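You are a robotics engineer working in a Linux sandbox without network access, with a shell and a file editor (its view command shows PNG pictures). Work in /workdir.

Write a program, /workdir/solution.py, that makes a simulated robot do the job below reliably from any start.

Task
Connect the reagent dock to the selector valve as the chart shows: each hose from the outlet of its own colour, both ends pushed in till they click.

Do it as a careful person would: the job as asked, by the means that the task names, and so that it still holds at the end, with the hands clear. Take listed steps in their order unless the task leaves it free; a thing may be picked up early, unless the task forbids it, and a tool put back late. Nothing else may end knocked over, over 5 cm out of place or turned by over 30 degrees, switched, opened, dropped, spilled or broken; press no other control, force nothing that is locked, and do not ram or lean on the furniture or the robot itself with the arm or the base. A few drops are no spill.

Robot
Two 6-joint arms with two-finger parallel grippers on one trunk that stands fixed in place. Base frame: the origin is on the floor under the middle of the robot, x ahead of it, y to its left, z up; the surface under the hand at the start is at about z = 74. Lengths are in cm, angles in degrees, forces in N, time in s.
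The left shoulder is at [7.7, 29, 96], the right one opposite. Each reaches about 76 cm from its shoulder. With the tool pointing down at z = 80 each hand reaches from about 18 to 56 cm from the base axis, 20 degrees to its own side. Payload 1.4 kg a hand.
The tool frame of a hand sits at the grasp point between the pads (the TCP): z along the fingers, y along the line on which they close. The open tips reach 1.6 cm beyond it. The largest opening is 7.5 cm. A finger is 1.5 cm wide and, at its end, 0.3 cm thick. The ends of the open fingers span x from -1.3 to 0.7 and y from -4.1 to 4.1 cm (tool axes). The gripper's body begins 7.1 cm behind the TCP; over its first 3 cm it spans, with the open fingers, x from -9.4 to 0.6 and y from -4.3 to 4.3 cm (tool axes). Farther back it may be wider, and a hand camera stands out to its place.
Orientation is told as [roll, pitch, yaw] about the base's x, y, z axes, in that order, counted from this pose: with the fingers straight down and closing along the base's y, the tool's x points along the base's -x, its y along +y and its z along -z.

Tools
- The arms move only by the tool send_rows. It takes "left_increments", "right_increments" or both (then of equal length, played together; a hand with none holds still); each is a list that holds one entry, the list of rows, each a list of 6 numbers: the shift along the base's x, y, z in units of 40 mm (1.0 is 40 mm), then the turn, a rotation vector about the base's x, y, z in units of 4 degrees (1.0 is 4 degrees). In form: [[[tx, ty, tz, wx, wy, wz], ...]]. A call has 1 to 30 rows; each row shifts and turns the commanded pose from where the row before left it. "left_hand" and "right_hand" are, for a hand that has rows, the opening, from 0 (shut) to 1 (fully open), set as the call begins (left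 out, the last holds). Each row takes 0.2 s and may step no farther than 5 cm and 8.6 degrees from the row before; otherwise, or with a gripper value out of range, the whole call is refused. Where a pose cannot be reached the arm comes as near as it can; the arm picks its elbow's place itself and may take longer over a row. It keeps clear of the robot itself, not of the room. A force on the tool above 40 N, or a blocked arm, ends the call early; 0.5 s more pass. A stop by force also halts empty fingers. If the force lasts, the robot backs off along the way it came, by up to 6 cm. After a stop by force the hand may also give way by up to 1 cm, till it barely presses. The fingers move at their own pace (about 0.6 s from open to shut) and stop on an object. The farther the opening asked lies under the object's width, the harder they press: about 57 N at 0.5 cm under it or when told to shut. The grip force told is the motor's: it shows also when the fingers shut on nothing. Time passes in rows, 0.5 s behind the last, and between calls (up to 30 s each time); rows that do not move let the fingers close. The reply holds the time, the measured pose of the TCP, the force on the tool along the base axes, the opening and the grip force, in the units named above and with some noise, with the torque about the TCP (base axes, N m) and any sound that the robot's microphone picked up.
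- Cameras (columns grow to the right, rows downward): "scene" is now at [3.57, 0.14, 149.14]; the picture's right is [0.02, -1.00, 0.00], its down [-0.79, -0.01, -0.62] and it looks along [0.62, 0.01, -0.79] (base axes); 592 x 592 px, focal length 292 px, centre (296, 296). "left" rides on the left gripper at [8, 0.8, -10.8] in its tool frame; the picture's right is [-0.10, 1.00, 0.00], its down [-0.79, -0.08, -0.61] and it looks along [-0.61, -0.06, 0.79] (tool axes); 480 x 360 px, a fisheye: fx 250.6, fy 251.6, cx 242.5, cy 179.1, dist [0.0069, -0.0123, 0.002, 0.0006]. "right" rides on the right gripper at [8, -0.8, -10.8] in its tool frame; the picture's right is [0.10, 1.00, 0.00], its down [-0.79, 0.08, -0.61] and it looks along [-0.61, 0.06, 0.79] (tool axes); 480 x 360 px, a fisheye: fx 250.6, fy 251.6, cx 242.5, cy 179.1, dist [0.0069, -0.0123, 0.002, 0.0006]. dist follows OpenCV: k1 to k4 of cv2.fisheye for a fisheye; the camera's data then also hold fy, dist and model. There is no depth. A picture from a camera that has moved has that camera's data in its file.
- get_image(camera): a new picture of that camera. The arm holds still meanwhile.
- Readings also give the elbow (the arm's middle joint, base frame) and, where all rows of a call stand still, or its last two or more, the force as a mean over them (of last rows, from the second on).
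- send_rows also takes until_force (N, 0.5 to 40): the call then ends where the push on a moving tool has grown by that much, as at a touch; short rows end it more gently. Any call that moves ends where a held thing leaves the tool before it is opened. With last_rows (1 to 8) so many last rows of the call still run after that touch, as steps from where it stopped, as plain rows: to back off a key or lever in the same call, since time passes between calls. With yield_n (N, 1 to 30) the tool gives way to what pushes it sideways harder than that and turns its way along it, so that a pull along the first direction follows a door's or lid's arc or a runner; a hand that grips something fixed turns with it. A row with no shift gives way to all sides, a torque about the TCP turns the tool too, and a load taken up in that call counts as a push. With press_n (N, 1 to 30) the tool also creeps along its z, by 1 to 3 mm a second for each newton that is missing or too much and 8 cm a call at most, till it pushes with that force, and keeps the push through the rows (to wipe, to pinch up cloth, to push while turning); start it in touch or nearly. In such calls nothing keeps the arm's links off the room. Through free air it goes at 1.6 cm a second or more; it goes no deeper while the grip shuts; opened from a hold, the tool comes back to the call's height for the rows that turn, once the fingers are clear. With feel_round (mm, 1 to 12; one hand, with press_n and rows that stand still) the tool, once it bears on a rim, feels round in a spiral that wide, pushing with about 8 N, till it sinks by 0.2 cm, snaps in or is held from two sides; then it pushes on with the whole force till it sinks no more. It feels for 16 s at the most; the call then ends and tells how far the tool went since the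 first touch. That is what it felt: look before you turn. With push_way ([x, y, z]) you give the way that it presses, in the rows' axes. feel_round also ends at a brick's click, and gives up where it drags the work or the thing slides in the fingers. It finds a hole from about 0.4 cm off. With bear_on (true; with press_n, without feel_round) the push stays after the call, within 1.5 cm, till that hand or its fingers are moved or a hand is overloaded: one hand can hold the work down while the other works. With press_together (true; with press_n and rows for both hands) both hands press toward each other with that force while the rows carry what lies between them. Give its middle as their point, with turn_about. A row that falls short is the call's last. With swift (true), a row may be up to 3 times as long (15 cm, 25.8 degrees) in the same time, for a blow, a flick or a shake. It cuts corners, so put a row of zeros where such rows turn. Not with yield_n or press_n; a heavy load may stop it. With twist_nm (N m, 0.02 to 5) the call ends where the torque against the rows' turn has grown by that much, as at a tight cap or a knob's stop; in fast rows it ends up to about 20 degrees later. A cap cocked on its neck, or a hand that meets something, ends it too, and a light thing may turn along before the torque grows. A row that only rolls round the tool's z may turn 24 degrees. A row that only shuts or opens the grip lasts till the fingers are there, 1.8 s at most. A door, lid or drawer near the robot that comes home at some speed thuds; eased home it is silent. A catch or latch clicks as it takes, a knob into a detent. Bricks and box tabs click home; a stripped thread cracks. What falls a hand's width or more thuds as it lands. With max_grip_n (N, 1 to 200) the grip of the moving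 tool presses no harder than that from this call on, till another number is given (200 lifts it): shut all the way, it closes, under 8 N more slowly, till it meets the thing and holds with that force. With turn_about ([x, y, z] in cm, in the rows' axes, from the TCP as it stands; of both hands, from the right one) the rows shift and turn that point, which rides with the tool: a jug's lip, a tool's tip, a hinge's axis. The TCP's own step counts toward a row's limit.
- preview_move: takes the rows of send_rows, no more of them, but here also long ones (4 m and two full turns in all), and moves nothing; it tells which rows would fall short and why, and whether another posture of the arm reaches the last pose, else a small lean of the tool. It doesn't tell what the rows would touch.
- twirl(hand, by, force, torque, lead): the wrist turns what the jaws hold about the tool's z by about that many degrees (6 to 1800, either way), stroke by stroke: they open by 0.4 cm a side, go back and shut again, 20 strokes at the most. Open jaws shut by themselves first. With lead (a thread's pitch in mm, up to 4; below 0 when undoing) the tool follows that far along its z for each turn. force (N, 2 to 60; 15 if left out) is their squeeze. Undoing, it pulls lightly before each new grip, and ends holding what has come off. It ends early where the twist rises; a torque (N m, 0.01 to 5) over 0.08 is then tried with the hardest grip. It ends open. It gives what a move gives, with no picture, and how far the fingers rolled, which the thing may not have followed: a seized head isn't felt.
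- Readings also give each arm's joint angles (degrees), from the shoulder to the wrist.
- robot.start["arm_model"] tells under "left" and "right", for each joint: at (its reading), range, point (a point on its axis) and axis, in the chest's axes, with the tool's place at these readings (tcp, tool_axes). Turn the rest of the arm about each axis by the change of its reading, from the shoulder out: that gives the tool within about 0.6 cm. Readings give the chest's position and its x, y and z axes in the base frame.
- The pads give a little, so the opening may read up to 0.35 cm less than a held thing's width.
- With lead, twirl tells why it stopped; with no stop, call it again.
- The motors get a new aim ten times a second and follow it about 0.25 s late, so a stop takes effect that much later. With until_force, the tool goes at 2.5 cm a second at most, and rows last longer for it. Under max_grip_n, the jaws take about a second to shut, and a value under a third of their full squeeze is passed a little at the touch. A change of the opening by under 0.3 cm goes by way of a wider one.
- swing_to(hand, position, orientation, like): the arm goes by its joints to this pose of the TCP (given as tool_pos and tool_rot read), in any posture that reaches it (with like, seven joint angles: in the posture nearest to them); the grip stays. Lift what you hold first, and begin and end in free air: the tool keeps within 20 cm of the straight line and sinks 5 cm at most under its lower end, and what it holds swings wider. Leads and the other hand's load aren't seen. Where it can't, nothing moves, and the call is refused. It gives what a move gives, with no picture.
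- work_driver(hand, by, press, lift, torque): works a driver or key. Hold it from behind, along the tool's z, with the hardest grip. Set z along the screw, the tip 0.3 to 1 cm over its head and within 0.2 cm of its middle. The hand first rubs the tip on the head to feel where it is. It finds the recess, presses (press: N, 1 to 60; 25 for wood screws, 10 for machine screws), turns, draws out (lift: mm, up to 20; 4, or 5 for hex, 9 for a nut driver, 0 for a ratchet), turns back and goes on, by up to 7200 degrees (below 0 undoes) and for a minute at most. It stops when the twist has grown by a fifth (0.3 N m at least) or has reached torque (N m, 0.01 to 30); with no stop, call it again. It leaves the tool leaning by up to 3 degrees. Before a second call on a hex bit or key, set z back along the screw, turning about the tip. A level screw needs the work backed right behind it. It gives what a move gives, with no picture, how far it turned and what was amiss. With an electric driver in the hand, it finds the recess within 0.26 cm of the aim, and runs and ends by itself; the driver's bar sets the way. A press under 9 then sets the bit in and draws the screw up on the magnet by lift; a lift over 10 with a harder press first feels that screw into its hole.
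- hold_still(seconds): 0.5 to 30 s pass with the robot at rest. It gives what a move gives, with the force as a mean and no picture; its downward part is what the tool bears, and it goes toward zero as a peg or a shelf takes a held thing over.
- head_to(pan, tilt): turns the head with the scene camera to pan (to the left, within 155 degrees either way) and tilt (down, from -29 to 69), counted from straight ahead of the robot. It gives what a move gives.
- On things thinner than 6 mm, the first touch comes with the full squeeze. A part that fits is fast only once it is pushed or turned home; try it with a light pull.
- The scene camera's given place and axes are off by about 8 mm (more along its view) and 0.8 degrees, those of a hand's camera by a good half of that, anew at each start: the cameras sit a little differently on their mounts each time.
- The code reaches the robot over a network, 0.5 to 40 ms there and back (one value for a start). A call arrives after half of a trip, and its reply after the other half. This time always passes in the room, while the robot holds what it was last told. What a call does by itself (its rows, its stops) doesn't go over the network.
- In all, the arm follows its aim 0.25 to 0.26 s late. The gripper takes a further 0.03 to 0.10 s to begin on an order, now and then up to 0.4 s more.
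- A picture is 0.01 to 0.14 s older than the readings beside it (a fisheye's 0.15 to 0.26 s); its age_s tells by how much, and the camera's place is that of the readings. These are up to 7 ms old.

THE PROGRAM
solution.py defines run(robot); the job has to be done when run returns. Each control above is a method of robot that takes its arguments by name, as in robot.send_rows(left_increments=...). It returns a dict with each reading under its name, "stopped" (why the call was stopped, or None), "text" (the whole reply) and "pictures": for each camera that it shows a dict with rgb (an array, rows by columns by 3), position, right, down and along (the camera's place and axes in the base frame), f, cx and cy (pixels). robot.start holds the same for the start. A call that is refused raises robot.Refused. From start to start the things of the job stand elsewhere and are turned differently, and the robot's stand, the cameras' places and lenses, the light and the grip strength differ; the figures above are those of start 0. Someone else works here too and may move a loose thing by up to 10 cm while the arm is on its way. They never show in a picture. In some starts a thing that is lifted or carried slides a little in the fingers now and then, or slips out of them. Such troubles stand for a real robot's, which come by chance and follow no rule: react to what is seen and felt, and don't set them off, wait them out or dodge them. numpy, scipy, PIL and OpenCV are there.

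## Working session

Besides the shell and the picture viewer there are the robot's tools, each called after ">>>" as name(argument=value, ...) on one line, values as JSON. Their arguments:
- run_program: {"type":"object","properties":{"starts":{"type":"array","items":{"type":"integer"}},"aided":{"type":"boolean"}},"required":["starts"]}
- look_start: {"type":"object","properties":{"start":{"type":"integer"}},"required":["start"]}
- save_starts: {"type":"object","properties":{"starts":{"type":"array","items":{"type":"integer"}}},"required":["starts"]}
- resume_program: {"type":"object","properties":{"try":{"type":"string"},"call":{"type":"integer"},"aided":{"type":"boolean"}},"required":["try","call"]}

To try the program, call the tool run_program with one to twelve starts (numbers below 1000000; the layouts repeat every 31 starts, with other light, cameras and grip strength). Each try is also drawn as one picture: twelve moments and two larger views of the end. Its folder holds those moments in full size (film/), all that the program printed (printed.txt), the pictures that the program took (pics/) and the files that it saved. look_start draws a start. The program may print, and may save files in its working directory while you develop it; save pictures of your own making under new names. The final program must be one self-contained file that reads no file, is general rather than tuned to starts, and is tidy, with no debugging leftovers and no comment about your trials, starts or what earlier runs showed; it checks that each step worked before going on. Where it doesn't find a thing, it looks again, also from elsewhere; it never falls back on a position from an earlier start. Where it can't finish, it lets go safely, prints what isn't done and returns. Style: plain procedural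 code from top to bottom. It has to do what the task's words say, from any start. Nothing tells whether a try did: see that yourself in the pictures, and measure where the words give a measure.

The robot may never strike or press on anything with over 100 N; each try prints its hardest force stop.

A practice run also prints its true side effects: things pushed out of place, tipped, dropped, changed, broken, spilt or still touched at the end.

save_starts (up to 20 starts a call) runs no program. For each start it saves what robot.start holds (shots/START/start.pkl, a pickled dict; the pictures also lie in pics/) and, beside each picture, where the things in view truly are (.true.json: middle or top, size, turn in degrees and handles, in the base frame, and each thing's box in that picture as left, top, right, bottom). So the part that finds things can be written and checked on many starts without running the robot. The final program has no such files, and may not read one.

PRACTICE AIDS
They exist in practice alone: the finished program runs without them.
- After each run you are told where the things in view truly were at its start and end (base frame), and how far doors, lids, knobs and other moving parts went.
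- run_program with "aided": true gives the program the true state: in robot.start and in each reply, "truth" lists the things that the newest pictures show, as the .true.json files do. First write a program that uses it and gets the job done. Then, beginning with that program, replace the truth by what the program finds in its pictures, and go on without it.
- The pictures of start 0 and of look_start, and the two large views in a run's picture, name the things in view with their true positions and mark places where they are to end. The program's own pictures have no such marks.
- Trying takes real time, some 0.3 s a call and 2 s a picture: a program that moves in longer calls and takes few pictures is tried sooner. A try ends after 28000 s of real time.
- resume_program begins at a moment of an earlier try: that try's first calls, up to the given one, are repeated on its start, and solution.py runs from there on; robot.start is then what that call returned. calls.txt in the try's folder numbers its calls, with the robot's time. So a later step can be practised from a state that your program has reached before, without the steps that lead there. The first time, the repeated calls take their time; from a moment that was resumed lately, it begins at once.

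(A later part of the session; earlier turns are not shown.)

```bash
cd /workdir; head -c 29000 dev/parts/40_act.py
```

```text
# ---------------------------------------------------------------- taking and laying down

def holds(hand):
    return 0.9 < gap(hand) < 1.5


def look_for(picture, coupling, reach):
    """Finds a lying coupling in a hand's picture, within so far of where it is expected. None if it is not there."""
    middle = coupling["middle"]
    found = find_couplings(picture, picture["share"][coupling["colour"]], middle - reach - 5.0, middle + reach + 5.0,
                           middle[2], 0.15)
    for near in sorted(found, key=lambda near: np.linalg.norm(near["middle"] - middle)):
        if np.linalg.norm(near["middle"] - middle) < reach:
            if reach < 2.0 and abs(wrap(near["heading"] - coupling["heading"])) > 90.0:
                near["heading"] += 180.0
            fitted = fit_coupling(picture, coupling["colour"], near["middle"], near["heading"])
            dbg('  look', fitted and (fitted['middle'], round(fitted['heading'])), 'agree', state['fit'][1], 'true', truth(coupling['colour'] + ' coupling', middle))  # DBG
            if fitted and (reach > 2.0 or abs(wrap(fitted["heading"] - coupling["heading"])) < 25.0):
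                return dict(coupling, **fitted)
    return None


def finger_room(picture, coupling, side):
    """How far from the coupling's axis a finger may come down on this side without taking in a neighbour."""
    along, across = np.mgrid[-1.6:1.5:0.2, 0.9:2.25:0.1]
    places = (coupling["middle"] - 0.4 * UP + along[..., None] * level(coupling["heading"])
              + side * across[..., None] * level(coupling["heading"] + 90.0))
    others = sum(sample(picture["share"][colour], to_pixels(picture, places))
                 for colour in COLOURS if colour != coupling["colour"])
    taken = across[0][(others > 0.5).sum(0) > 1]
    return float(np.clip(taken.min() - 0.55, 1.0, 1.6)) if len(taken) else 1.6


def sight_coupling(coupling, grip):
    """Looks at a lying coupling from a little above and behind, where the fingers do not hide it."""
    hand = grip["hand"]
    place, axes, out = grip_pose(coupling, grip)
    back = -unit(axes[:, 0] * [1, 1, 0])
    view = place + 7.0 * out + grip["tilt"] / 9.0 * back
    if np.linalg.norm(tool_pose(hand)[0] - view) > 15.0:
        sweep_to(hand, view + (CLEAR - view[2]) * UP, axes, **{hand + "_hand": 0.45})
    for further in (0.0, 2.5):
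        go(hand, view + further * (out + back), axes, rest=3)
        picture = photo(hand)
        seen = look_for(picture, coupling, 5.0)
        if seen:
            return seen, picture
    raise Trouble("the %s coupling is not where it was" % coupling["colour"])


def take(coupling, grip):
    """Pinches a lying coupling. Returns the coupling as it lies in the shut fingers."""
    hand, colour = grip["hand"], coupling["colour"]
    seen, picture = sight_coupling(coupling, grip)
    if abs(wrap(seen["heading"] - coupling["heading"])) > 12.0:
        coupling = dict(coupling, heading=seen["heading"])
        if not can_grip(coupling, grip):
            state["notes"].append(coupling)
            raise Trouble("the %s coupling does not lie as it seemed to" % colour)
        if abs(wrap(seen["heading"] - heading_of(tool_pose(hand)[1][:, 0]) - 180.0 * grip["flip"])) > 35.0:
            go(hand, tool_pose(hand)[0] + (CLEAR - tool_pose(hand)[0][2]) * UP, tool_pose(hand)[1], rest=0)
            sweep_to(hand, tool_pose(hand)[0], grip_pose(coupling, grip)[1])
            seen, picture = sight_coupling(coupling, grip)
    for attempt in range(3):
        rooms = [finger_room(picture, seen, side) for side in (1.0, -1.0)]
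        aside = (rooms[0] - rooms[1]) / 2.0 * level(seen["heading"] + 90.0)
        dbg('  rooms', rooms)  # DBG
        place, axes, out = grip_pose(seen, grip)
        go(hand, place + aside + 4.0 * out, axes, rest=0, **{hand + "_hand": sum(rooms) / 7.5})
        settle(hand, place + aside + 2.3 * out, axes, 0.35)
        seen = look_for(photo(hand), seen, 1.9) or seen
        place, axes, out = grip_pose(seen, grip)
        place = place + aside + (0.9 * np.tan(np.radians(abs(grip["lean"]))) - 0.15) * out
        if np.linalg.norm(np.cross(place - tool_pose(hand)[0], out)) > min(rooms) - RADIUS - 0.1:
            settle(hand, place + 1.9 * out, axes, 0.25)
        touch_down(hand, place, axes, out)
        play({hand: []}, 2)
        there = look_for(photo(hand), seen, 1.9)
        off = grip_pose(there or seen, grip)[0] + aside - tool_pose(hand)[0]
        height, along, across = -off @ out, abs(off @ level(seen["heading"])), abs(off @ axes[:, 1])
        dbg('  off', height, along, across, bool(there))  # DBG
        if (height < 0.75 + 0.03 * abs(grip["lean"]) + 0.3 * attempt and across < 0.8
                and along < (0.45 if grip["tilt"] == GRIP_TILT else 0.8) and (there or attempt)):
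            break
        go(hand, tool_pose(hand)[0] + 3.0 * out, axes, rest=0)
        if height > 2.0 or attempt == 2:
            state["notes"].append(dict(coupling, bumps=coupling.get("bumps", 0) + (height > 2.0)))
            raise Trouble("the fingers do not get down round the %s coupling" % colour)
        seen, picture = sight_coupling(there or seen, grip)
    play({hand: []}, 5, **{hand + "_hand": 0.0})
    seen = look_for(photo(hand), dict(there or seen, middle=(there or seen)["middle"] + aside), 1.9) if holds(hand) else None
    dbg('  gap', gap(hand))  # DBG
    if not seen:
        raise Trouble("the fingers did not get the %s coupling" % colour)
    return seen


def lay_down(hand, grip, spot, hold):
    """Lays the held coupling, whose middle is at hold (tool axes), on the table and lets go."""
    _, axes, out = grip_pose(spot, grip)
    place = spot["middle"] - axes @ hold
    go(hand, place + 2.5 * UP, axes, step=2.5, rest=0)
    touch_down(hand, place, axes, UP)
    play({hand: []}, 3, **{hand + "_hand": 0.36})
    go(hand, tool_pose(hand)[0] + 4.0 * out, axes, step=2.0, rest=0)


def shift(coupling, grip, spot):
    """Draws a coupling that lies badly to a better spot."""
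    hand = grip["hand"]
    seen = take(coupling, grip)
    place, axes = tool_pose(hand)
    go(hand, place + 2.5 * UP, axes, step=1.5, rest=0)
    spot = dict(spot, middle=spot["middle"] + seen["middle"] - coupling["middle"])
    lay_down(hand, grip, spot, axes.T @ (seen["middle"] - place))


def rake(coupling, grip, away, distance):
    """Puts the shut fingers down between a device and a coupling, and draws the coupling off the device."""
    hand, along_face = grip["hand"], dict(heading=away + 90.0)
    seen, _ = sight_coupling(dict(coupling, **along_face), grip)
    place, axes, out = grip_pose(dict(seen, **along_face), grip)
    settle(hand, place + 3.0 * out, axes, 0.35)
    seen = look_for(photo(hand), seen, 1.9) or seen
    tip, way = seen["middle"] - RADIUS * UP, 6.0
    if distance < 1.7:
        # There is no gap behind the body, but there is one behind the hose or the nose.
        outward = level(seen["heading"]) @ level(away)
        along, way = 2.3 if outward > 0.15 else -3.8, 4.5
        tip, distance = tip + along * level(seen["heading"]), distance + along * outward
    tip = tip - min(distance + 0.4, 1.5) * level(away)
    place = tip - axes @ [0.2, 0.0, FINGERTIP[2]]
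    play({hand: []}, 3, **{hand + "_hand": 0.0})
    settle(hand, place + 2.5 * UP + 0.3 * level(away), axes, 0.3)
    touch_down(hand, place, axes, UP)
    place = np.r_[tool_pose(hand)[0][:2], min(tool_pose(hand)[0][2], place[2] + 0.3)]
    dbg('  rake', tool_pose(hand)[0] - tip, truth(coupling['colour'] + ' coupling', tip)); photo(hand)  # DBG
    go(hand, place + way * level(away), axes, step=1.0, rest=1, free=False)
    dbg('  raked', tool_pose(hand)[0] - tip, truth(coupling['colour'] + ' coupling', tip)); photo(hand)  # DBG
    go(hand, tool_pose(hand)[0] + 4.0 * UP - 0.5 * level(away), axes, step=2.0, rest=0)


# ---------------------------------------------------------------- a hose under the dock

def pinch_cartridge(hand, dock):
    """Pinches the sides of the dock's leftmost cartridge, which stands a little proud of its top."""
    ports, tilt = ports_of(dock), np.eye(3)
    ahead, axes = level(dock["facing"]), tool_axes(0, -32.0, dock["facing"])
    sweep_to(hand, ports[2] + 12.0 * UP, axes, **{hand + "_hand": (CARTRIDGE + 0.75) / 7.5})
    for back in (0.0, 3.0, -2.0):
        go(hand, ports[2] + 10.0 * UP - back * ahead, axes, rest=3)
        seen = locate_ports(photo(hand), dock, ports, tilt, 1.0)
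        if seen:
            break
    else:
        raise Trouble("the ports of the dock cannot be made out")
    ports, tilt = seen
    settle(hand, ports[1] + 3.0 * ahead + 5.0 * UP, axes)
    seen = locate_ports(photo(hand), dock, ports, tilt, 0.5)
    dbg('  cartridge', ports[0], seen and seen[0][0])  # DBG
    ports, tilt = seen or (ports, tilt)
    left, up = unit(ports[0] - ports[4]), tilt @ UP
    ahead = np.cross(left, up)
    place, axes = ports[0] + 5.0 * ahead + 2.2 * up + 1.1 * left, np.array([ahead, left, up]).T @ tool_axes(0, -32.0, 0)
    # The inner finger touches the cartridge's top, then hops across it till it sinks into the gap beside it.
    settle(hand, place + 2.0 * up, axes)
    touch_down(hand, place, axes, up)
    top = tool_pose(hand)[0] @ up
    for _ in range(10):
        place = place + (top - place @ up) * up - 0.25 * left
        go(hand, tool_pose(hand)[0] + 0.7 * up, axes, rest=0)
        settle(hand, place + 0.4 * up, axes, 0.12)
        go(hand, place - 1.0 * up, axes, step=0.4, free=False)
        dbg('    hop', tool_pose(hand)[0] - place, (place - ports[0]) @ left, state['reading'][hand + '_force'])  # DBG
        if tool_pose(hand)[0] @ up < top - 0.3:
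            go(hand, place - 1.6 * up, axes, free=False)
            dbg('    deep', tool_pose(hand)[0] - place)  # DBG
            play({hand: []}, 5, **{hand + "_hand": 0.0})
            break
    dbg('  gap', gap(hand)); photo(hand)  # DBG
    if abs(gap(hand) - CARTRIDGE) > 0.4:
        raise Trouble("the fingers did not get the dock's cartridge")


def swing_dock(hand, way):
    """Tips the dock's left end up and sets it down so much farther back, which takes its foot over a hose."""
    dock = state["devices"]["dock"]
    pinch_cartridge(hand, dock)
    ahead, arm_length = level(dock["facing"]), 22.6
    start, start_axes = tool_pose(hand)
    pivot = start - arm_length * level(dock["facing"] + 90.0)
    q, force, rise, swing, lifted = posture(hand), 0.0, 0.0, 0.0, False
    for _ in range(30):
        moved = tool_pose(hand)[0] - start
        dbg('    swing', force, rise, swing, moved, state['reading'][hand + '_force'], gap(hand), [(t['centre'], t['yaw'], t['tilt']) for t in state['robot'].truth if 'dock' in t['name']])  # DBG
        if moved @ ahead > way or gap(hand) < CARTRIDGE - 0.5 or force > 26.0:
            break
        if not lifted and moved[2] > 1.2:
            # Once the arm swings, the joints' friction no longer holds it down.
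            lifted, force, rise = True, force + (rise - 1.8) / 0.35 - 3.5, 1.8
        if lifted:
            force, swing = force + 2.2 * np.clip(1.7 - moved[2], -1.5, 0.5), swing + 1.5 * (moved[2] > 1.1)
        else:
            force, rise = force + (5.0 if force < 15.0 else 0.8), rise + 0.25
        spin = turn(-swing * UP)
        tipped = turn(np.degrees(max(rise - 0.9, 0.0) / arm_length) * ahead)
        before, q = q, nearest(hand, pivot + spin @ (start - pivot) + rise * UP, spin @ tipped @ start_axes, q)
        play({hand: [with_lead(hand, before, [q])[0] + push_lead(hand, q, force * UP, FINGERTIP)]}, 1)
    place, axes = tool_pose(hand)
    down = nearest(hand, np.r_[place[:2], start[2]], axes, q)
    aim = state[hand]["aim"]
    play({hand: [aim + part * (down - aim) for part in np.linspace(0.1, 1.0, 10)]}, 2)
    dbg('    set down', tool_pose(hand)[0] - start, state['reading'][hand + '_force'], gap(hand), [(t['centre'], t['yaw'], t['tilt']) for t in state['robot'].truth if 'dock' in t['name']])  # DBG
    play({hand: []}, 3, **{hand + "_hand": (CARTRIDGE + 1.0) / 7.5})
    go(hand, tool_pose(hand)[0] + 5.0 * UP, axes, step=2.5, rest=0)


def free_trapped_hose():
    """A hose that lies behind the dock's front left foot cannot reach its ports till the foot has been moved."""
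    picture = photo("scene")
    depth = max([runs_under_dock(end) for ends in loose_couplings(picture).values() for end in ends], default=0.0)
    dbg('UNDER', depth)  # DBG
    first = ports_of(state["devices"]["dock"])[0]
    for _ in range(3 if depth > 1.6 else 0):
        way = np.clip(depth + 0.6, 4.0, 4.6) - np.linalg.norm(ports_of(state["devices"]["dock"])[0] - first)
        if way < 1.1:
            break
        try:
            swing_dock("left", way)
        except Trouble as trouble:
            print("Trying again:", trouble)
            dbg('TROUBLE', trouble)  # DBG
            play({"left": [posture("left")]}, 3, left_hand=0.75)
        park("left")
        follow_devices(photo("scene"))


# ---------------------------------------------------------------- plugging

def nose_place(hand, nose):
    place, axes = tool_pose(hand)
    return place + axes @ nose


def sight_port(hand, device, index, yaw, nose):
    """Brings the nose just over a port, looking ever closer. Returns the port and the tilt as the hand has them."""
    ports, tilt = ports_of(device) + device.setdefault("bias", {}).get(hand, 0.0), np.eye(3)
    sweep_to(hand, *plug_pose(ports[index] - 8.0 * level(yaw) + 8.0 * UP, yaw, nose, tilt, GRIP_TILT - 82.0))
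    for back, rise, dip in ((5.5, 6.0, 8.0), (6.5, 8.0, 14.0), (4.0, 6.5, 18.0)):
        go(hand, *plug_pose(ports[index] - back * level(yaw) + rise * UP, yaw, nose, tilt, GRIP_TILT - 90.0 + dip), rest=3)
        seen = locate_ports(photo(hand), device, ports, tilt, 1.0)
        dbg('  wide', seen and (seen[0][index], turn_vector(seen[1])), state.get('fit', [0, 0])[:2])  # DBG
        if seen:
            break
    else:
        raise Trouble("the ports of the %s cannot be made out" % device["name"])
    ports, tilt = seen
    device["bias"][hand] = ports[index] - ports_of(device)[index]
    for back, rise, scope in ((2.5, 3.5, 0.35), (0.7, 1.7, 0.15)):
        settle(hand, *plug_pose(ports[index] - back * level(yaw) + rise * UP, yaw, nose, tilt), 0.15 * back + 0.1)
        seen = locate_ports(photo(hand), device, ports, tilt, scope)
        dbg('  near', seen and (seen[0][index], turn_vector(seen[1])), state.get('fit', [0, 0])[:2], 'nose', nose_place(hand, nose), 'true', truth(state['colour'] + ' coupling', ports[index]))  # DBG
        if seen:
            ports, tilt = seen
    return ports[index], tilt


def feel_for_hole(hand, port, yaw, nose, tilt):
    """Slides the nose forward over the place of a port under a light push. True once it has dropped in."""
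    ahead, side = level(yaw), level(yaw + 90.0)
    start = port - 0.75 * ahead
    go(hand, *plug_pose(nose_place(hand, nose) * [1, 1, 0] + (port[2] + 0.9) * UP, yaw, nose, tilt), step=1.0, rest=0)
    settle(hand, *plug_pose(start + 0.5 * UP, yaw, nose, tilt), 0.3)
    q, lead, top = posture(hand), np.zeros(2), -np.inf
    for step, along in enumerate(np.r_[0.0, np.arange(0.0, 1.7, 0.2), 1.6, 1.6]):
        place = start + (along + lead[0]) * ahead + lead[1] * side - 0.1 * UP
        wanted, _ = inverse(hand, *plug_pose(place, yaw, nose, tilt), q)
        aim, push = with_lead(hand, q, [wanted])[0], push_lead(hand, wanted, -4.0 * UP, nose)
        play({hand: [aim + push] if step else [aim + 0.3 * push, aim + 0.65 * push, aim + push]}, 1)
        q, off = wanted, nose_place(hand, nose) - start
        lead = np.clip(lead + 0.6 * np.array([along - off @ ahead, -off @ side]), [-0.3, -0.8], [1.5, 0.8])
        top = max(top, off[2])
        dbg('    feel', along, np.array([off @ ahead - .75, off @ side, off[2]]), truth(state['colour'] + ' coupling', port), lead)  # DBG
        if off[2] < top - 0.22 or along - off @ ahead > 1.0:
            return True
        if off @ ahead > 1.35:
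            break
    return False


def push_home(hand, yaw, nose, tilt):
    """Pushes the coupling down its port till it clicks, and takes the push off again."""
    place, axes = plug_pose(nose_place(hand, nose), yaw, nose, tilt)
    q, _ = inverse(hand, place, axes, posture(hand))
    push = push_lead(hand, q, -11.0 * UP, nose)
    push *= min(1.0, 6.5 / np.linalg.norm(forward(hand, q + push)[0] - place))
    try:
        play({hand: [q + part * push for part in (0.75, 1.0)]})
    except Trouble:
        dbg('    lead blocked')  # DBG
        play({hand: [q + 0.5 * push]})
    for force in (21.0, 28.0):
        if not state["clicked"]:
            take_reply(state["robot"].send_rows(**{hand + "_increments": [[[0.0] * 6] * 8]},
                                                press_n=force, push_way=[0.0, 0.0, -1.0]))
            dbg('    push', nose_place(hand, nose), state['reading'][hand + '_force'], truth(state['colour'] + ' coupling', place), extra())  # DBG
            if state["reading"]["stopped"]:
                break
    for _ in range(3):
        if state["reading"]["stopped"]:
            break
        # A stop at a touch takes the whole push off: the commanded pose comes to lie where the tool is.
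        take_reply(state["robot"].send_rows(**{hand + "_increments": [[[0.0, 0.0, -0.1, 0.0, 0.0, 0.0]] * 10]},
                                            until_force=0.5))
    state[hand]["aim"] = posture(hand)
    dbg('    ease', nose_place(hand, nose), state['reading'][hand + '_force'], truth(state['colour'] + ' coupling', place))  # DBG


def let_go(hand):
    """Opens the fingers and backs them away from a plugged coupling."""
    play({hand: []}, 3, **{hand + "_hand": 0.36})
    place, axes = tool_pose(hand)
    go(hand, place - 6.0 * axes[:, 2] + UP, axes, step=2.0, rest=0)


def plug(coupling, grip, name):
    """Takes a coupling from the table and pushes it into its port till it clicks."""
    hand, colour, device = grip["hand"], coupling["colour"], state["devices"][name]
    index, yaw = device["port"][colour], plug_yaw(hand, name, colour)
    seen = take(coupling, grip)
    place, axes = tool_pose(hand)
    along = np.array([np.cos(np.radians(GRIP_TILT)), 0.0, np.sin(np.radians(GRIP_TILT))])
    nose = axes.T @ (seen["middle"] + (BODY / 2 + NOSE) * level(seen["heading"]) - place)
    dbg('  held', axes.T @ (seen['middle'] - place), 'ahead', (seen['middle'] - place) @ level(seen['heading']), 'below', (place - seen['middle'])[2], 'nose', nose, 'gap', gap(hand))  # DBG
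    if not 0.25 < (nose - FINGERTIP) @ along - NOSE < 1.5 or gap(hand) < 1.1:
        raise Trouble("the %s coupling sits badly in the fingers" % colour)
    toward = unit((ports_of(device)[index] - place) * [0, 1, 0])
    lifted = place + (CLEAR - place[2]) * UP + 2.0 * toward
    go(hand, place + 3.0 * UP, axes, step=1.5, rest=0)
    go(hand, lifted, axes, rest=0)
    if tool_pose(hand)[0][2] < CLEAR - 4.0:
        lay_down(hand, grip, seen, axes.T @ (seen["middle"] - place))
        raise Trouble("the %s hose is caught" % colour)
    arm, state["clicked"] = state[hand], False
    across = np.array([level(yaw), level(yaw + 90.0)])
    for offsets in ((0.0, 0.27, -0.27), (0.0, -0.5, 0.5, -0.2, 0.2)):
        port, tilt = sight_port(hand, device, index, yaw, nose)
        for offset in offsets:
            if not holds(hand):
                raise Trouble("the %s coupling has slipped out" % colour)
            dropped = feel_for_hole(hand, port + (arm["port_miss"] + [0.0, offset]) @ across, yaw, nose, tilt)
            miss = across @ (nose_place(hand, nose) - port)
            if dropped:
                push_home(hand, yaw, nose, tilt)
            if state["clicked"]:
                arm["plugged"] += 1
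                arm["port_miss"] += (np.clip(miss, -0.7, 0.7) - arm["port_miss"]) / (arm["plugged"] + 0.3)
                dbg('  plugged', miss, arm['port_miss'])  # DBG
                state["open"][colour].remove(name)
                let_go(hand)
                return
        go(hand, *plug_pose(nose_place(hand, nose) + 3.0 * UP, yaw, nose, tilt), step=1.5)
    raise Trouble("the %s coupling did not click into the %s" % (colour, name))


def recover(hand, coupling, picture):
    """After a failed step: lays down what the hand still holds, and opens it."""
    place, axes = tool_pose(hand)
    grip = dict(hand=hand, tilt=GRIP_TILT, flip=False, lean=0.0)
    if holds(hand) and place[2] > TABLE + 4.0:
        spot = next((spot for spot in free_spots(coupling, picture) if can_grip(spot, grip)), coupling)
        down, down_axes, _ = grip_pose(spot, grip)
        try:
            go(hand, place + max(CLEAR - place[2], 0.0) * UP, axes, rest=0)
            sweep_to(hand, down + (CLEAR - down[2]) * UP, down_axes)
            lay_down(hand, grip, spot, down_axes.T @ (spot["middle"] - down))
        except Trouble as trouble:
            print("While laying a coupling down:", trouble)
    play({hand: [posture(hand)]}, 3, **{hand + "_hand": 0.4})


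# ---------------------------------------------------------------- the job

def get_ready():
    """Learns where the hands' cameras really sit, and takes both hands aside."""
    for hand in HANDS:
        state[hand] = build_arm(state["robot"].start, hand)
    unknown = list(HANDS)
    for pitch in (-65.0, -50.0, -35.0):
        play({hand: line_to(hand, np.array([42.0, 22.0 * SIDE[hand], 110.0]), tool_axes(0, pitch, 0), posture(hand))
              for hand in HANDS}, 4, left_hand=0.0, right_hand=0.0)
        backgrounds = {hand: photo(hand) for hand in unknown}
        play({hand: [] for hand in HANDS}, 6, left_hand=1.0, right_hand=1.0)
        for hand, background in backgrounds.items():
            moved = camera_shift(hand, background)
            dbg('camera shift', hand, moved)  # DBG
            if moved is not None:
                state[hand]["camera_shift"] = moved
                unknown.remove(hand)
        if not unknown:
            break
    play({hand: line_to(hand, PARK[hand], tool_axes(0, PARK_PITCH, 0), posture(hand)) for hand in HANDS}, 2,
         left_hand=0.45, right_hand=0.45)


def survey():
    """Finds the dock, the valve and each colour's two ports."""
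    for pan, tilt in ((0, 52), (8, 44), (-8, 58), (16, 50), (-16, 50)):
        take_reply(state["robot"].head_to(pan=pan, tilt=tilt))
        picture = photo("scene")
        dock, valve = find_device(picture, "dock"), find_device(picture, "valve")
        if dock and valve:
            dock["port"], valve["port"] = outlet_colours(picture, dock), read_chart(picture, dock)
            dbg('survey', dock, valve)  # DBG
            if dock["port"] and valve["port"]:
                state.update(devices=dict(dock=dock, valve=valve), head=(pan, tilt))
                return
    raise Trouble("the dock, the valve or the chart could not be made out")


def follow_devices(picture):
    """Notes where a device stands now if it has clearly moved."""
    for name, device in state["devices"].items():
        found = find_device(picture, name)
        dbg('  follow', name, found and (found['middle'] - device['middle'], found['facing'] - device['facing'], round(found['score'] / device['score'], 2)))  # DBG
        if found and found["score"] > 0.35 and np.abs(ports_of(found) - ports_of(device)).max() > 0.9:
            state["devices"][name] = dict(found, port=device["port"])


def views():
    """Pictures of the table: from the head, then with the head turned, then from each hand."""
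    picture = photo("scene")
    follow_devices(picture)
    yield picture
    pan, tilt = state["head"]
    for aside in (15, -15):
        take_reply(state["robot"].head_to(pan=pan + aside, tilt=tilt + 5))
        picture = photo("scene")
        take_reply(state["robot"].head_to(pan=pan, tilt=tilt))
        yield picture
    for hand, device in zip(HANDS, state["devices"].values()):
        over = device["middle"] + (device["width"] / 2 + 8.0) * SIDE[hand] * level(device["facing"] + 90.0)
        sweep_to(hand, over + [-6.0, 0.0, 18.0], tool_axes(0, 10.0, 0), rest=3)
        picture = photo(hand)
        park(hand)
        yield picture


def do_step(picture, coupling, name, grip):
    """Plugs a coupling in, or else puts it where it can be taken. False if neither can be tried."""
    moving = None if grip else plan_shift(coupling, name, picture)
    raking = None if grip or moving else plan_rake(coupling)
    dbg('STEP', coupling['colour'], name, coupling['middle'], coupling['heading'], grip, moving and (moving[0], moving[1]['middle'], moving[1]['heading']), raking, 'true', truth(coupling['colour'] + ' coupling', coupling['middle']))  # DBG
    state['colour'] = coupling['colour']  # DBG
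    if not (grip or moving or raking):
        return False
    hand = (grip or (moving or raking)[0])["hand"]
    state["tries"][coupling["colour"]] += 1
    try:
        if grip:
            plug(coupling, grip, name)
        elif moving:
            shift(coupling, *moving)
        else:
            rake(coupling, *raking)
    except Trouble as trouble:
        print("Trying again:", trouble)
        dbg('TROUBLE', trouble)  # DBG
        recover(hand, coupling, picture)
    park(hand)
    dump()  # DBG
    return True


def connect_one():
    """Looks at the table and does the next step. False if it sees nothing that it could do."""
    for picture in views():
        for step in next_steps(picture):
            if do_step(picture, step["coupling"], step["name"], step["grip"]):
                return True
    return False


def run(robot):
    robot = Spy(robot)  # DBG
    state.update(robot=robot, reading=robot.start, clicked=False, notes=[], tries=dict.fromkeys(COLOURS, 0),
                 open={colour: list(DEVICES) for colour in COLOURS})
    try:  # DBG
        work()  # DBG
    finally:  # DBG
        dbg('END', state['open'], state['tries']); dump()  # DBG


def work():  # DBG
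    try:
        get_ready()
        survey()
        free_trapped_hose()
        while any(state["open"].values()) and connect_one():
            pass
    except Trouble as trouble:
        print("Giving up:", trouble)
        dbg('GIVE UP', trouble)  # DBG
    photo('scene')  # DBG
    for colour, names in state["open"].items():
        for name in names:
            print("Not done: the %s hose is not in the %s." % (colour, name))
```

```bash
cd /workdir; cat dev/parts/20_see.py; cat dev/parts/dbg.py
```

```text
# ---------------------------------------------------------------- pictures

def camera_axes(picture):
    return np.array([picture["right"], picture["down"], picture["along"]], float)


def to_pixels(picture, points):
    seen = (np.asarray(points, float) - picture["position"]) @ camera_axes(picture).T
    x, y, z = seen[..., 0], seen[..., 1], seen[..., 2]
    if picture.get("model") == "fisheye":
        off = np.maximum(np.hypot(x, y), 1e-9)
        angle = np.arctan2(off, z)
        scale = angle * np.polyval([*picture["dist"][::-1], 1.0], angle ** 2) / off
    else:
        scale = 1.0 / np.maximum(z, 1e-3)
    return np.stack([picture["cx"] + picture["f"] * scale * x,
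                     picture["cy"] + picture.get("fy", picture["f"]) * scale * y], -1)


def to_rays(picture, pixels):
    flat = (np.asarray(pixels, float) - [picture["cx"], picture["cy"]]) / [picture["f"], picture.get("fy", picture["f"])]
    off = np.maximum(np.linalg.norm(flat, axis=-1, keepdims=True), 1e-9)
    angle = np.arctan(off)
    if picture.get("model") == "fisheye":
        for _ in range(6):
            angle = off / np.polyval([*picture["dist"][::-1], 1.0], angle ** 2)
    return np.concatenate([np.sin(angle) * flat / off, np.cos(angle)], -1) @ camera_axes(picture)


def sample(image, pixels):
    return map_coordinates(image, [pixels[..., 1], pixels[..., 0]], order=1, cval=np.nan)


def photo(camera):
    """A new picture with its brightness and the share of each hose colour in every pixel."""
    picture = develop(state["robot"].get_image(camera=camera)["pictures"][camera])
    if camera in HANDS:
        picture["position"] += tool_pose(camera)[1] @ state[camera]["camera_shift"]
    return picture


def develop(raw):
    picture = dict(raw, position=np.array(raw["position"], float))
    rgb = raw["rgb"].astype(np.float32) + 4.0
    grey = rgb.mean(2)
    lit = (grey > np.percentile(grey, 35)) & (grey < 245) & (np.ptp(rgb, axis=2) < 0.3 * grey)
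    rgb /= np.median(rgb[lit] / grey[lit, None], 0)
    red, green, blue = cv2.split(rgb)
    grey = rgb.mean(2)
    usual = np.median(grey[lit])
    across, along = (green - blue) / np.sqrt(3.0), (2.0 * red - green - blue) / 3.0
    hue = np.degrees(np.arctan2(cv2.GaussianBlur(across, (0, 0), 0.8), cv2.GaussianBlur(along, (0, 0), 0.8)))
    vivid = np.hypot(across, along) / (grey + 0.08 * usual)
    picture.update(grey=grey / usual, red=red / usual, share={})
    for colour, (its_hue, tolerance, its_vividness) in COLOURS.items():
        match = np.exp(-(wrap(hue - its_hue) / tolerance) ** 4)
        picture["share"][colour] = (np.minimum(vivid / its_vividness, 1.0) * match).astype(np.float32)
    picture["coloured"] = np.max(list(picture["share"].values()), 0)
    return picture


def top_view(picture, image, low, high, height, cell):
    """An image laid out on a level plane, and the places of its cells."""
    x, y = np.meshgrid(np.arange(low[0], high[0], cell), np.arange(low[1], high[1], cell), indexing="ij")
    places = np.stack([x, y, np.full_like(x, height)], -1)
    return np.nan_to_num(sample(image, to_pixels(picture, places))).astype(np.float32), places


def stencil(reach, cell):
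    return np.mgrid[-round(reach / cell):round(reach / cell) + 1, -round(reach / cell):round(reach / cell) + 1] * cell


def mean_over(view, mask):
    return cv2.filter2D(view, -1, mask.astype(np.float32) / mask.sum(), borderType=cv2.BORDER_CONSTANT)


def circle(count):
    return np.array([level(angle) for angle in np.arange(count) * 360.0 / count])


def fit_outline(image, outline, start, spread, reaches, contrast, tolerance):
    """Fits a pose to the edges at which the image falls off across an outline.

    outline(pose) gives the outline's pixels and their outward normals.
    Returns the pose and which of the outline's points found an edge where it puts them.
    """
    pose = np.array(start, float)
    for reach in reaches:
        pixels, normals = outline(pose)
        steps = np.arange(-reach - 1.0, reach + 1.01, 0.25)
        values = sample(image, pixels[:, None] + normals[:, None] * steps[:, None])
        fall = np.nan_to_num(values[:, :-8] - values[:, 8:]) * np.isfinite(values).all(1)[:, None]
        peak, height = fall.argmax(1), fall.max(1)
        seen = (height > contrast) & (peak > 0) & (peak < fall.shape[1] - 1)
        weight = np.maximum(fall - 0.6 * height[:, None], 0) * (np.abs(np.arange(fall.shape[1]) - peak[:, None]) < 8)
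        edges = pixels + normals * (weight @ steps[4:-4] / (weight.sum(1) + 1e-9))[:, None]

        def misses(trial):
            return np.r_[((outline(trial)[0] - edges) * normals).sum(1) * seen / (0.2 * reach), (trial - start) / spread]
        pose = least_squares(misses, pose, loss="cauchy", x_scale=spread, max_nfev=25).x
    return pose, seen & (np.abs(((outline(pose)[0] - edges) * normals).sum(1)) < tolerance)


# ---------------------------------------------------------------- the dock, the valve and the chart

def ring_image(picture, name):
    """An image in which the rings round this device's ports are bright."""
    if name == "dock":
        return picture["coloured"]
    return np.minimum(picture["red"] * (1.0 - picture["coloured"]), 1.3) / 1.3


def ports_of(device):
    """The five ports, from left to right."""
    return device["middle"] + np.arange(-2, 3)[:, None] * device["pitch"] * level(device["facing"] - 90.0)


def find_device(picture, name):
    """Finds a row of five rings in the scene picture."""
    device, cell = dict(DEVICES[name], name=name), 0.2
    view, places = top_view(picture, ring_image(picture, name), (35, -55), (75, 60), TOP, cell)
    off = np.hypot(*stencil(3.0, cell)) / device["radius"]
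    outside = (off > 1.25) & (off < 1.55)
    rings = mean_over(view, (off > 0.4) & (off < 0.8)) - mean_over(view, outside)
    if name == "valve":
        blue, _ = top_view(picture, picture["share"]["blue"], (35, -55), (75, 60), TOP, cell)
        hole = mean_over(view, (off > 0.4) & (off < 0.8)) - mean_over(view, off < 0.2)
        rings = (rings + 0.5 * np.minimum(hole, 0.1)) * (mean_over(blue, outside) > 0.05)
    best = (0.0, None, None)
    for facing in np.arange(-24.0, 24.5, 1.0):
        steps = (ports_of(dict(device, middle=np.zeros(3), facing=facing))[:, :2] / cell).round().astype(int)
        each = np.array([np.roll(rings, -step, (0, 1)) for step in steps])
        score = 0.5 * (each.mean(0) + each.min(0))
        if score.max() > best[0]:
            best = (score.max(), places.reshape(-1, 3)[score.argmax()], facing)
    if best[0] < 0.12:
        return None
    return dict(device, middle=best[1], facing=best[2], score=best[0])


def outlet_colours(picture, dock):
    """Which of the dock's ports has which colour."""
    rings = to_pixels(picture, ports_of(dock)[:, None] + 0.6 * dock["radius"] * circle(12))
    match = np.array([sample(picture["share"][colour], rings).mean(1) for colour in COLOURS])
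    colours, ports = linear_sum_assignment(-match)
    if match[colours, ports].min() < 0.3:
        return None
    return dict(zip(COLOURS, ports.tolist()))


def digit_shapes():
    """The digits 1 to 5, drawn in strokes."""
    strokes = [[(5, 6), (11, 2), (11, 26)],
               [(4, 8), (5, 3), (10, 2), (15, 4), (15, 10), (4, 23), (4, 26), (16, 26)],
               [(4, 6), (6, 2), (13, 2), (15, 6), (14, 11), (9, 13), (14, 15), (16, 20), (14, 26), (6, 26), (4, 21)],
               [(13, 26), (13, 2), (11, 2), (3, 20), (17, 20)],
               [(15, 2), (5, 2), (4, 14), (10, 10), (15, 13), (16, 20), (13, 26), (6, 26), (4, 21)]]
    return [cv2.polylines(np.zeros((36, 28), np.float32), [np.array(s) + 4], False, 1.0, 4) for s in strokes]


def read_chart(picture, dock):
    """Follows each colour's arrow on the chart and reads the digit that it points at."""
    rows, columns = np.indices(picture["grey"].shape)
    behind = dock["middle"] + (dock["depth"] - dock["front"]) * level(dock["facing"])
    beyond = rows < to_pixels(picture, behind)[1] - 5
    on_paper = cv2.dilate(picture["grey"], np.ones((15, 15))) > 1.15
    discs = []
    for colour in COLOURS:
        share = picture["share"][colour] * beyond * on_paper * (np.abs(columns - to_pixels(picture, behind)[0]) < 110)
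        blurred = cv2.GaussianBlur(share, (0, 0), 3.0)
        row, column = np.unravel_index(blurred.argmax(), blurred.shape)
        if blurred.max() < 0.4:
            return None
        discs.append([column, row])
    discs = np.array(discs, float)
    ends = discs[np.argsort(discs[:, 0])[[0, -1]]]
    across = (ends[1] - ends[0]) / 4.0
    pitch = np.linalg.norm(across)
    ink = 1.0 - picture["grey"] / cv2.dilate(picture["grey"], np.ones((9, 9)))
    match = []
    for colour, disc in zip(COLOURS, discs):
        offset = np.stack([columns, rows], -1) - disc
        near = np.linalg.norm(offset, axis=-1) / pitch
        share = picture["share"][colour]
        disc = disc + np.average(offset[near < 0.45], 0, share[near < 0.45])
        arrow = (near > 0.5) & (near < 1.2) & (offset[..., 1] > 1.5 * np.abs(offset[..., 0]))
        down = unit(np.average(np.stack([columns, rows], -1)[arrow], 0, share[arrow] ** 2 + 1e-9) - disc)
        scores = []
        for height in np.arange(0.44, 0.75, 0.04):
            v, u = np.mgrid[0.85 / height * 28:2.0 / height * 28, -22:23] / 28.0
            patch = sample(ink, disc + 0.62 * u[..., None] * across + height * pitch * v[..., None] * down)
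            patch = np.nan_to_num(patch).astype(np.float32)
            scores.append([cv2.matchTemplate(patch, cv2.GaussianBlur(shape, (0, 0), 1.8), cv2.TM_CCOEFF_NORMED).max()
                           for shape in digit_shapes()])
        match.append(np.max(scores, 0))
    match = np.array(match)
    colours, digits = linear_sum_assignment(-match)
    if match[colours, digits].min() < 0.6:
        return None
    return dict(zip(COLOURS, digits.tolist()))


def ring_rows(picture, image, device, expected, scope):
    """The likeliest places in the picture for a row of five rings, as the pixels of their middles."""
    soft = np.pad(cv2.GaussianBlur(image, (0, 0), 0.8), 200)
    eye = picture["position"]
    wide, high = round(70 * scope), round(50 * scope)
    shifts = np.mgrid[-wide:wide + 1:2, -high:high + 1].reshape(2, -1).T
    rows = []
    for roll in 1.5 * np.arange(-round(4 * scope), round(4 * scope) + 1):
        for nearer in 0.8 * np.arange(-round(3 * scope), round(3 * scope) + 1):
            ports = eye + (expected - eye - nearer * unit(expected[2] - eye)) @ turn(roll * level(device["facing"])).T
            means = []
            for scale in (0.8, 1.3):
                rims = np.clip(to_pixels(picture, ports[:, None] + scale * device["radius"] * circle(12)), -99, 499)
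                at = rims.round().astype(int) + 200 + shifts[:, None, None]
                means.append(soft[at[..., 1], at[..., 0]])
            score = np.minimum(means[0] - means[1], 0.4).mean((1, 2))
            rows += [(score[i], to_pixels(picture, ports) + shifts[i]) for i in np.argsort(-score)[:300:3]]
    distinct = []
    for score, row in sorted(rows, key=lambda entry: -entry[0]):
        if len(distinct) < 5 and score > 0.08 and all(np.abs(row - other).mean() > 3.5 for other in distinct):
            distinct.append(row)
    return distinct


def locate_ports(picture, device, expected, tilt, scope):
    """Where a hand's camera sees the five ports and how it sees the device tilted; None if it is unsure."""
    image, eye = ring_image(picture, device["name"]), picture["position"]
    centres, outward = np.repeat(expected, 36, 0), np.tile(circle(36), (5, 1)) @ tilt.T
    rim, onward = centres + device["radius"] * outward, np.cross(tilt @ UP, outward)
    spread = np.array([1.5, 1.5, 1.5, 4.0, 4.0, 4.0, 0.5]) * max(scope, 0.4)

    def placed(pose, points):
        return eye + (points - eye) @ turn(pose[3:6]).T + pose[:3]

    def outline(pose):
        pixels = to_pixels(picture, placed(pose, rim))
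        normals = unit(to_pixels(picture, placed(pose, rim + 0.01 * onward)) - pixels)[:, ::-1] * [-1.0, 1.0]
        return pixels + pose[6] * normals, normals

    best, best_score = None, 0.42
    state.pop('fit', 0)  # DBG
    for row in ring_rows(picture, image, device, expected, scope):
        rough = least_squares(lambda pose: np.r_[(to_pixels(picture, placed(pose, expected)) - row).ravel() / 1.5,
                                                 pose / spread], np.zeros(7)).x
        pose, agree = fit_outline(image, outline, rough, spread, (5.0, 3.0, 2.0, 2.0), 0.08, 0.5)
        each = agree.reshape(5, -1).mean(1)
        score = each.mean() - 0.03 * np.sum((pose / spread) ** 2)
        if score > best_score and (each > 0.3).sum() >= (5 if scope > 0.5 else 3):
            best, best_score = (placed(pose, expected), turn(pose[3:6]) @ tilt), score
            state['fit'] = (score, each, pose, outline(pose)[0], agree)  # DBG
        if best_score > 0.8:
            break
    return best


# ---------------------------------------------------------------- the couplings

def without_devices(picture, colour, margin):
    """A colour's share in the picture, with the devices' tops and the blue valve's sides blanked."""
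    share = picture["share"][colour].copy()
    for name, device in state["devices"].items():
        ahead, across = level(device["facing"]), level(device["facing"] - 90.0)
        corners = [device["middle"] * [1, 1, 0] + a * ahead + b * across + z * UP
                   for a in np.linspace(-margin, device["depth"] + margin, 5) - device["front"]
                   for b in np.linspace(-1.0, 1.0, 5) * (device["width"] / 2 + margin)
                   for z in (TABLE if (name, colour) == ("valve", "blue") else TABLE + 2.0, TOP + margin)]
        cv2.fillConvexPoly(share, cv2.convexHull(to_pixels(picture, corners).round().astype(np.int32)), 0.0)
    return share


def trail_heading(view, offsets, heading):
    """A coupling's heading, refined by the line that it forms with the first of its hose."""
    for width in (1.5, 1.1):
        along, across = offsets @ level(heading), offsets @ level(heading + 90.0)
        near = (along > -4.0) & (along < 1.3) & (np.abs(across) < width)
        heading += np.degrees(np.arctan(np.polyfit(along[near], across[near], 1, w=view[near] + 1e-6)[0]))
    return wrap(heading)


def find_couplings(picture, share, low, high, height=TABLE + RADIUS, cell=0.2):
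    """The two likeliest lying couplings in an image of their colour's share: middle and heading of each."""
    view, places = top_view(picture, share, low, high, height, cell)
    grey, _ = top_view(picture, picture["grey"] * (1.0 - picture["coloured"]), low, high, height, cell)
    x, y = stencil(2.6, cell)
    headings = np.arange(0.0, 180.0, 7.5)
    scores = []
    for heading in headings:
        cos, sin, _ = level(heading)
        along, across = np.abs(x * cos + y * sin), np.abs(y * cos - x * sin)
        scores.append(mean_over(view, (along < 1.4) & (across < 0.6))
                      - 0.6 * mean_over(view, (along < 1.4) & (across > 0.9) & (across < 1.4))
                      - 0.4 * mean_over(view, (along > 1.7) & (along < 2.2) & (across < 0.7)))
    score, turned = np.max(scores, 0), np.argmax(scores, 0)
    found = []
    while len(found) < 2 and score.max() > 0.42:
        cell_at = np.unravel_index(score.argmax(), score.shape)
        middle, heading = places[cell_at], headings[turned[cell_at]]
        along, across = (places - middle) @ level(heading), np.abs((places - middle) @ level(heading + 90.0))
        hose = (np.abs(along) > 2.2) & (np.abs(along) < 5.0) & (across < 0.35 * np.abs(along) - 0.3)
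        collar = (np.abs(np.abs(along) - 1.85) < 0.25) & (across < 0.4)
        backward = ((view * np.sign(along))[hose].sum() * cell ** 2 + (grey * np.sign(along))[collar].mean()
                    + 0.3 * unit((places - middle)[view > 0.2].mean(0)) @ level(heading))
        heading = trail_heading(view, places - middle, heading + 180.0 * (backward > 0))
        found.append(dict(middle=middle, heading=heading))
        score[(np.abs(along) < 3.0) & (across < 1.2)] = 0.0
    return found


def fit_coupling(picture, colour, middle, heading):
    """Refines a lying coupling's place from the outline of its coloured body. None if that does not fit."""
    eye = picture["position"]

    def outline(pose):
        centre, axis = middle + pose[:3], level(heading + pose[3])
        side = unit(np.cross(axis, eye - centre))
        top = np.cross(side, axis)
        steps = np.linspace(-1.0, 1.1, 9)[:, None]
        points = [centre + steps * axis + sign * SEEN_RADIUS * side for sign in (-1.0, 1.0)]
        outward = [-side] * len(steps) + [side] * len(steps)
        for sign, radius, spans in ((1.0, SEEN_RADIUS, (0.44, 0.48, 0.52)), (-1.0, 0.55, (0.1, 0.25, 0.4))):
            end, spans = centre + sign * SEEN_BODY / 2 * axis, np.r_[spans, np.negative(spans)][:, None]
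            points.append(end + spans * side - np.sign(sign * axis @ (eye - end)) * np.sqrt(radius ** 2 - spans ** 2) * top)
            outward += [sign * axis] * len(spans)
        pixels = to_pixels(picture, np.vstack(points))
        return pixels, unit(to_pixels(picture, np.vstack(points) + 0.01 * np.array(outward)) - pixels)

    pose, agree = fit_outline(picture["share"][colour], outline, np.zeros(4), np.array([1.0, 1.0, 1.0, 10.0]),
                              (6.0, 4.0, 2.5), 0.12, 1.2)
    state['fit'] = (0, agree.mean(), pose, outline(pose)[0], agree)  # DBG
    if agree.mean() < 0.5:
        return None
    return dict(middle=middle + pose[:3], heading=wrap(heading + pose[3]))


def fingertip_ray(picture, darkness, point):
    """The ray to the end of the finger that should end near this point."""
    column, row = to_pixels(picture, point).round().astype(int)
    window = cv2.resize(darkness[row - 30:row + 36, column - 30:column + 31], None, fx=4, fy=4)
    finger = (window > 0.5 * np.percentile(window, 98)).astype(np.uint8)
    count, labels, sizes, _ = cv2.connectedComponentsWithStats(cv2.morphologyEx(finger, cv2.MORPH_OPEN, np.ones((7, 7))))
    if count < 2:
        return None
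    rows, columns = np.nonzero(labels == 1 + sizes[1:, cv2.CC_STAT_AREA].argmax())
    end = np.array([columns[rows < rows.min() + 10].mean(), rows.min()])
    return to_rays(picture, (end + 0.5) / 4.0 - 0.5 + [column - 30, row - 30]) if rows.min() > 0 else None


def camera_shift(hand, background):
    """How far the hand's camera sits off its told place, from where it sees the open fingers' ends."""
    picture = photo(hand)
    darkness = np.clip(1.0 - picture["grey"] / background["grey"], 0.0, 1.0)
    place, axes = tool_pose(hand)
    ends = [place + axes @ (FINGERTIP + [0.0, side * (gap(hand) / 2 + 0.27), 0.0]) for side in (-1, 1)]
    rays = [fingertip_ray(picture, darkness, end) for end in ends]
    if any(ray is None for ray in rays):
        return None
    crossing = [np.eye(3) - np.outer(ray, ray) for ray in rays]
    eye = np.linalg.solve(sum(crossing), sum(c @ end for c, end in zip(crossing, ends)))
    shift = axes.T @ (eye - picture["position"])
    miss = max(np.linalg.norm(c @ (end - eye)) for c, end in zip(crossing, ends))
    dbg('  tips miss', miss)  # DBG
    return shift if np.linalg.norm(shift) < 2.5 and miss < 0.13 else None

import pickle as _pk, time as _tm, os as _os
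LOG = []
REPLAY = None
_T0 = _tm.time()
def dbg(*a):
    with open('dbg.txt', 'a') as f:
        with np.printoptions(precision=2, suppress=True, linewidth=250):
            print('%4d %5.0f %6.1f' % (len(LOG)-1, _tm.time()-_T0, state.get('reading', {}).get('t', 0)), *[round(float(x),2) if isinstance(x,(float,np.floating)) else x for x in a], file=f)
class Spy:
    def __init__(s, robot):
        s.r = robot; s.Refused = robot.Refused; s.old = []
        if REPLAY: s.old = _pk.load(open('/workdir/%s/log.pkl' % REPLAY[0], 'rb'))[:REPLAY[1]+1]
        s.start = s.old[0][2] if s.old else robot.start
        LOG.append(('start', {}, s.start)); s.truth = s.start.get('truth', [])
    def __getattr__(s, name):
        def call(**kw):
            if len(LOG) < len(s.old):
                n, kw, r = s.old[len(LOG)]
                assert n == name, (n, name, len(LOG))
            else:
                r = getattr(s.r, name)(**kw)
            LOG.append((name, kw, r)); s.truth = r.get('truth', [])
            return r
        return call
def truth(name, near):
    ts = sorted([t for t in state['robot'].truth if t['name']==name], key=lambda t: np.linalg.norm(np.array(t['centre'])-near))
    return (ts[0]['centre'], ts[0]['yaw'], ts[0]['tilt']) if ts else None
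def dump(): _pk.dump(LOG, open('log.pkl', 'wb'))
def extra(): return [l for l in state['reading']['text'].split('\n') if not l.startswith(('left_','right_','left j','right j','chest','head','t:'))]
```

```bash
cd /workdir; cat dev/s2.py; echo ------; cat dev/tr.py; echo -----; cat dev/pk.py; echo ------; cat dev/lib.py; ls runs | tail -15; ls dev
```

```text
# s2.py run [from to] : compact step list
import sys,re
lo,hi=(int(sys.argv[2]),int(sys.argv[3])) if len(sys.argv)>2 else (0,9999)
out=''
for l in open(f'/workdir/runs/{sys.argv[1]}/dbg.txt'):
    w=l.split()
    if len(w)<4 or not w[0].isdigit() or not lo<=int(w[0])<=hi: continue
    l=l.replace('np.float64','')
    if w[3]=='STEP':
        head,tr=l.split(' true ')
        g=re.search(r"'hand': '(.)\w+', 'tilt': ([-\d.]+), 'flip': (.)\w+, 'lean': ([-\d.]+)",head)
        n=re.findall(r'-?\d+\.?\d*',head[head.index('STEP'):]); t=re.findall(r'-?\d+\.?\d*',tr)
        kind='NONE' if not g else 'plug' if 'cost' in head else 'shift' if 'array' in head else 'rake'
        to=re.findall(r'-?\d+\.?\d*',head[head.index('array'):]) if kind=='shift' else None
        out+=f"\n{w[0]} {w[4][:3]} {w[5][0]} {float(n[0]):.0f},{float(n[1]):.0f} h{float(n[3]):.0f}"+(f" z{t[2]}" if t and float(t[2])>74.8 else '')+f" {kind}"+(f" {g[1]} t{float(g[2]):.0f}{'f' if g[3]=='T' else ''} l{float(g[4]):.0f}" if g else '')+(f" >{float(to[0]):.0f},{float(to[1]):.0f} h{float(to[3]):.0f}" if to else '')
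    elif w[3]=='TROUBLE': out+=f" !{w[0]} "+re.sub(r'the arm was stopped: stopped in |\(the readings.*|; the comm.*|the |coupling |\(\w+ hand\): ','',' '.join(w[4:]))[:44]
    elif w[3]=='feel' and w[4]=='0.0': out+='.'
    elif w[3]=='push': out+='p'
    elif w[3]=='plugged': out+='+'
    elif w[3]=='lead': out+='B'
print('==',sys.argv[1],out.replace('..','f'))
------
# tr.py run from to : calls with pose, force, device truth
import sys,pickle,numpy as np
np.set_printoptions(precision=1,suppress=True,linewidth=200)
L=pickle.load(open(f'/workdir/runs/{sys.argv[1]}/log.pkl','rb'))
if len(sys.argv)==2:
    last={}
    for i,(n,k,r) in enumerate(L):
        for t in r.get('truth',[]):
            if 'dock' in t['name'] or 'valve' in t['name']:
                v=np.r_[t['centre'][:2],t['yaw']/3]
                if t['name'] not in last or np.abs(v-last[t['name']]).max()>.6: print(f"{i}:{t['name'][-5:]}{t['centre'][:2]}{t['yaw']:.0f}",end=' '); last[t['name']]=v
        if r.get('stopped') and 'changed' not in r['stopped']: print(f"[{i} {r['stopped'][15:75].split('):')[0][-11:]} {r['stopped'].split('): ')[1].replace('the force on the tool passed its limit at','')[:14]}]",end=' ')
    print()
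else:
    for i in range(int(sys.argv[2]),int(sys.argv[3])+1):
        n,k,r=L[i]
        if n=='send_rows':
            h='left' if 'left_increments' in k else 'right'
            print(i,h[0],len(k[h+'_increments'][0]),np.array(r[h+'_tool_pos']),np.array(r[h+'_tool_rot']),np.array(r[h+'_force']),r[h+'_finger_gap'],(r['stopped'] or '')[11:60])
        else: print(i,n,k.get('camera',''))
-----
# pk.py cols scale run:call ...   montage of logged pictures
import sys,pickle,cv2,numpy as np
cols,sc=int(sys.argv[1]),float(sys.argv[2]); ims=[]; C={}
for a in sys.argv[3:]:
    if ':' in a: d,a=a.split(':')
    if d not in C: C={d:pickle.load(open(f'/workdir/runs/{d}/log.pkl','rb'))}
    i=int(a)
    while C[d][i][0]!='get_image': i-=1
    n,k,r=C[d][i]; im=r['pictures'][k['camera']]['rgb'][...,::-1]
    if k['camera']=='scene': im=cv2.resize(im[215:455,116:436],(480,360),interpolation=cv2.INTER_CUBIC)
    im=cv2.resize((255*(im/255.)**.7).astype(np.uint8),None,fx=sc,fy=sc,interpolation=cv2.INTER_CUBIC)
    cv2.putText(im,f'{d[4:]} {i} {k["camera"]}',(4,14),0,.5,(0,255,255),1); ims.append(im)
while len(ims)%cols: ims.append(0*ims[0])
cv2.imwrite('/workdir/v/a.png',np.vstack([np.hstack(ims[i:i+cols]) for i in range(0,len(ims),cols)]))
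------
import pickle,sys,glob,os
for _f in sorted(glob.glob('/workdir/dev/parts/[0-9]*.py')): exec(compile(open(_f).read(),_f,'exec'))
np.set_printoptions(precision=2,suppress=True,linewidth=220)
def load(d):
    L=pickle.load(open(f'/workdir/runs/{d}/log.pkl','rb'))
    state.update(reading=L[0][2],clicked=False,notes=[])
    if 'arm_model' in L[0][2]:
        for h in HANDS: state[h]=build_arm(L[0][2],h)
    return L
import json
def layout(s):
    T=[]
    for f in sorted(glob.glob(f'/workdir/shots/{s%31}/pics/*.true.json')):
        j=json.load(open(f)); j=j if isinstance(j,list) else j.get('things',j)
        for t in j:
            if not any(t['name']==o['name'] and np.linalg.norm(np.array(t['centre'])-o['centre'])<.5 for o in T): T.append(t)
    return T
class Fake:
    def __init__(s,pic): s.pic=pic
    def get_image(s,camera): return {'pictures':{camera:s.pic}}
def pics(L):
    for i,(n,k,r) in enumerate(L):
        if 'left_tool_pos' in r: state['reading']=r
        if n=='get_image':
            state['robot']=Fake(r['pictures'][k['camera']]); yield i,k['camera']
def draw(p,sc=2,g=.7):
    a=cv2.resize((255*(p['rgb'][...,::-1]/255.)**g).astype(np.uint8),None,fx=sc,fy=sc,interpolation=cv2.INTER_CUBIC)
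    if 'fit' in state:
        for q,k in zip(*state['fit'][3:]): cv2.circle(a,tuple(int(v) for v in (q+.5)*sc),1,(0,255,255) if k else (0,0,255),-1)
    return a
def sheet(ims,cols,f='/workdir/v/a.png'):
    ims=list(ims)
    while len(ims)%cols: ims.append(0*ims[0])
    cv2.imwrite(f,np.vstack([np.hstack(ims[i:i+cols]) for i in range(0,len(ims),cols)]))
def dbg(*a): pass
def truth(*a): return None
034_start38
034_start44
034_start7
035_start10
035_start13
035_start18
035_start2
035_start21
035_start22
035_start24
035_start26
035_start3
035_start5
035_start7
035_start9
base0.py
cam.py
col.py
e1.py
e2.py
e3.py
e4.py
e5.py
ehead.py
feel.py
kin.py
lay.py
lay2.py
lib.py
mk.sh
mont.py
parts
parts_v1
pk.py
reach.py
s2.py
sm.sh
t1.py
t10.py
t11.py
t12.py
t13.py
t14.py
t15.py
t16.py
t17.py
t18.py
t19.py
t2.py
t3.py
t4.py
t5.py
t6.py
t7.py
t8.py
t9.py
tr.py
x1.py
x2.py
x3.py
x4.py
```

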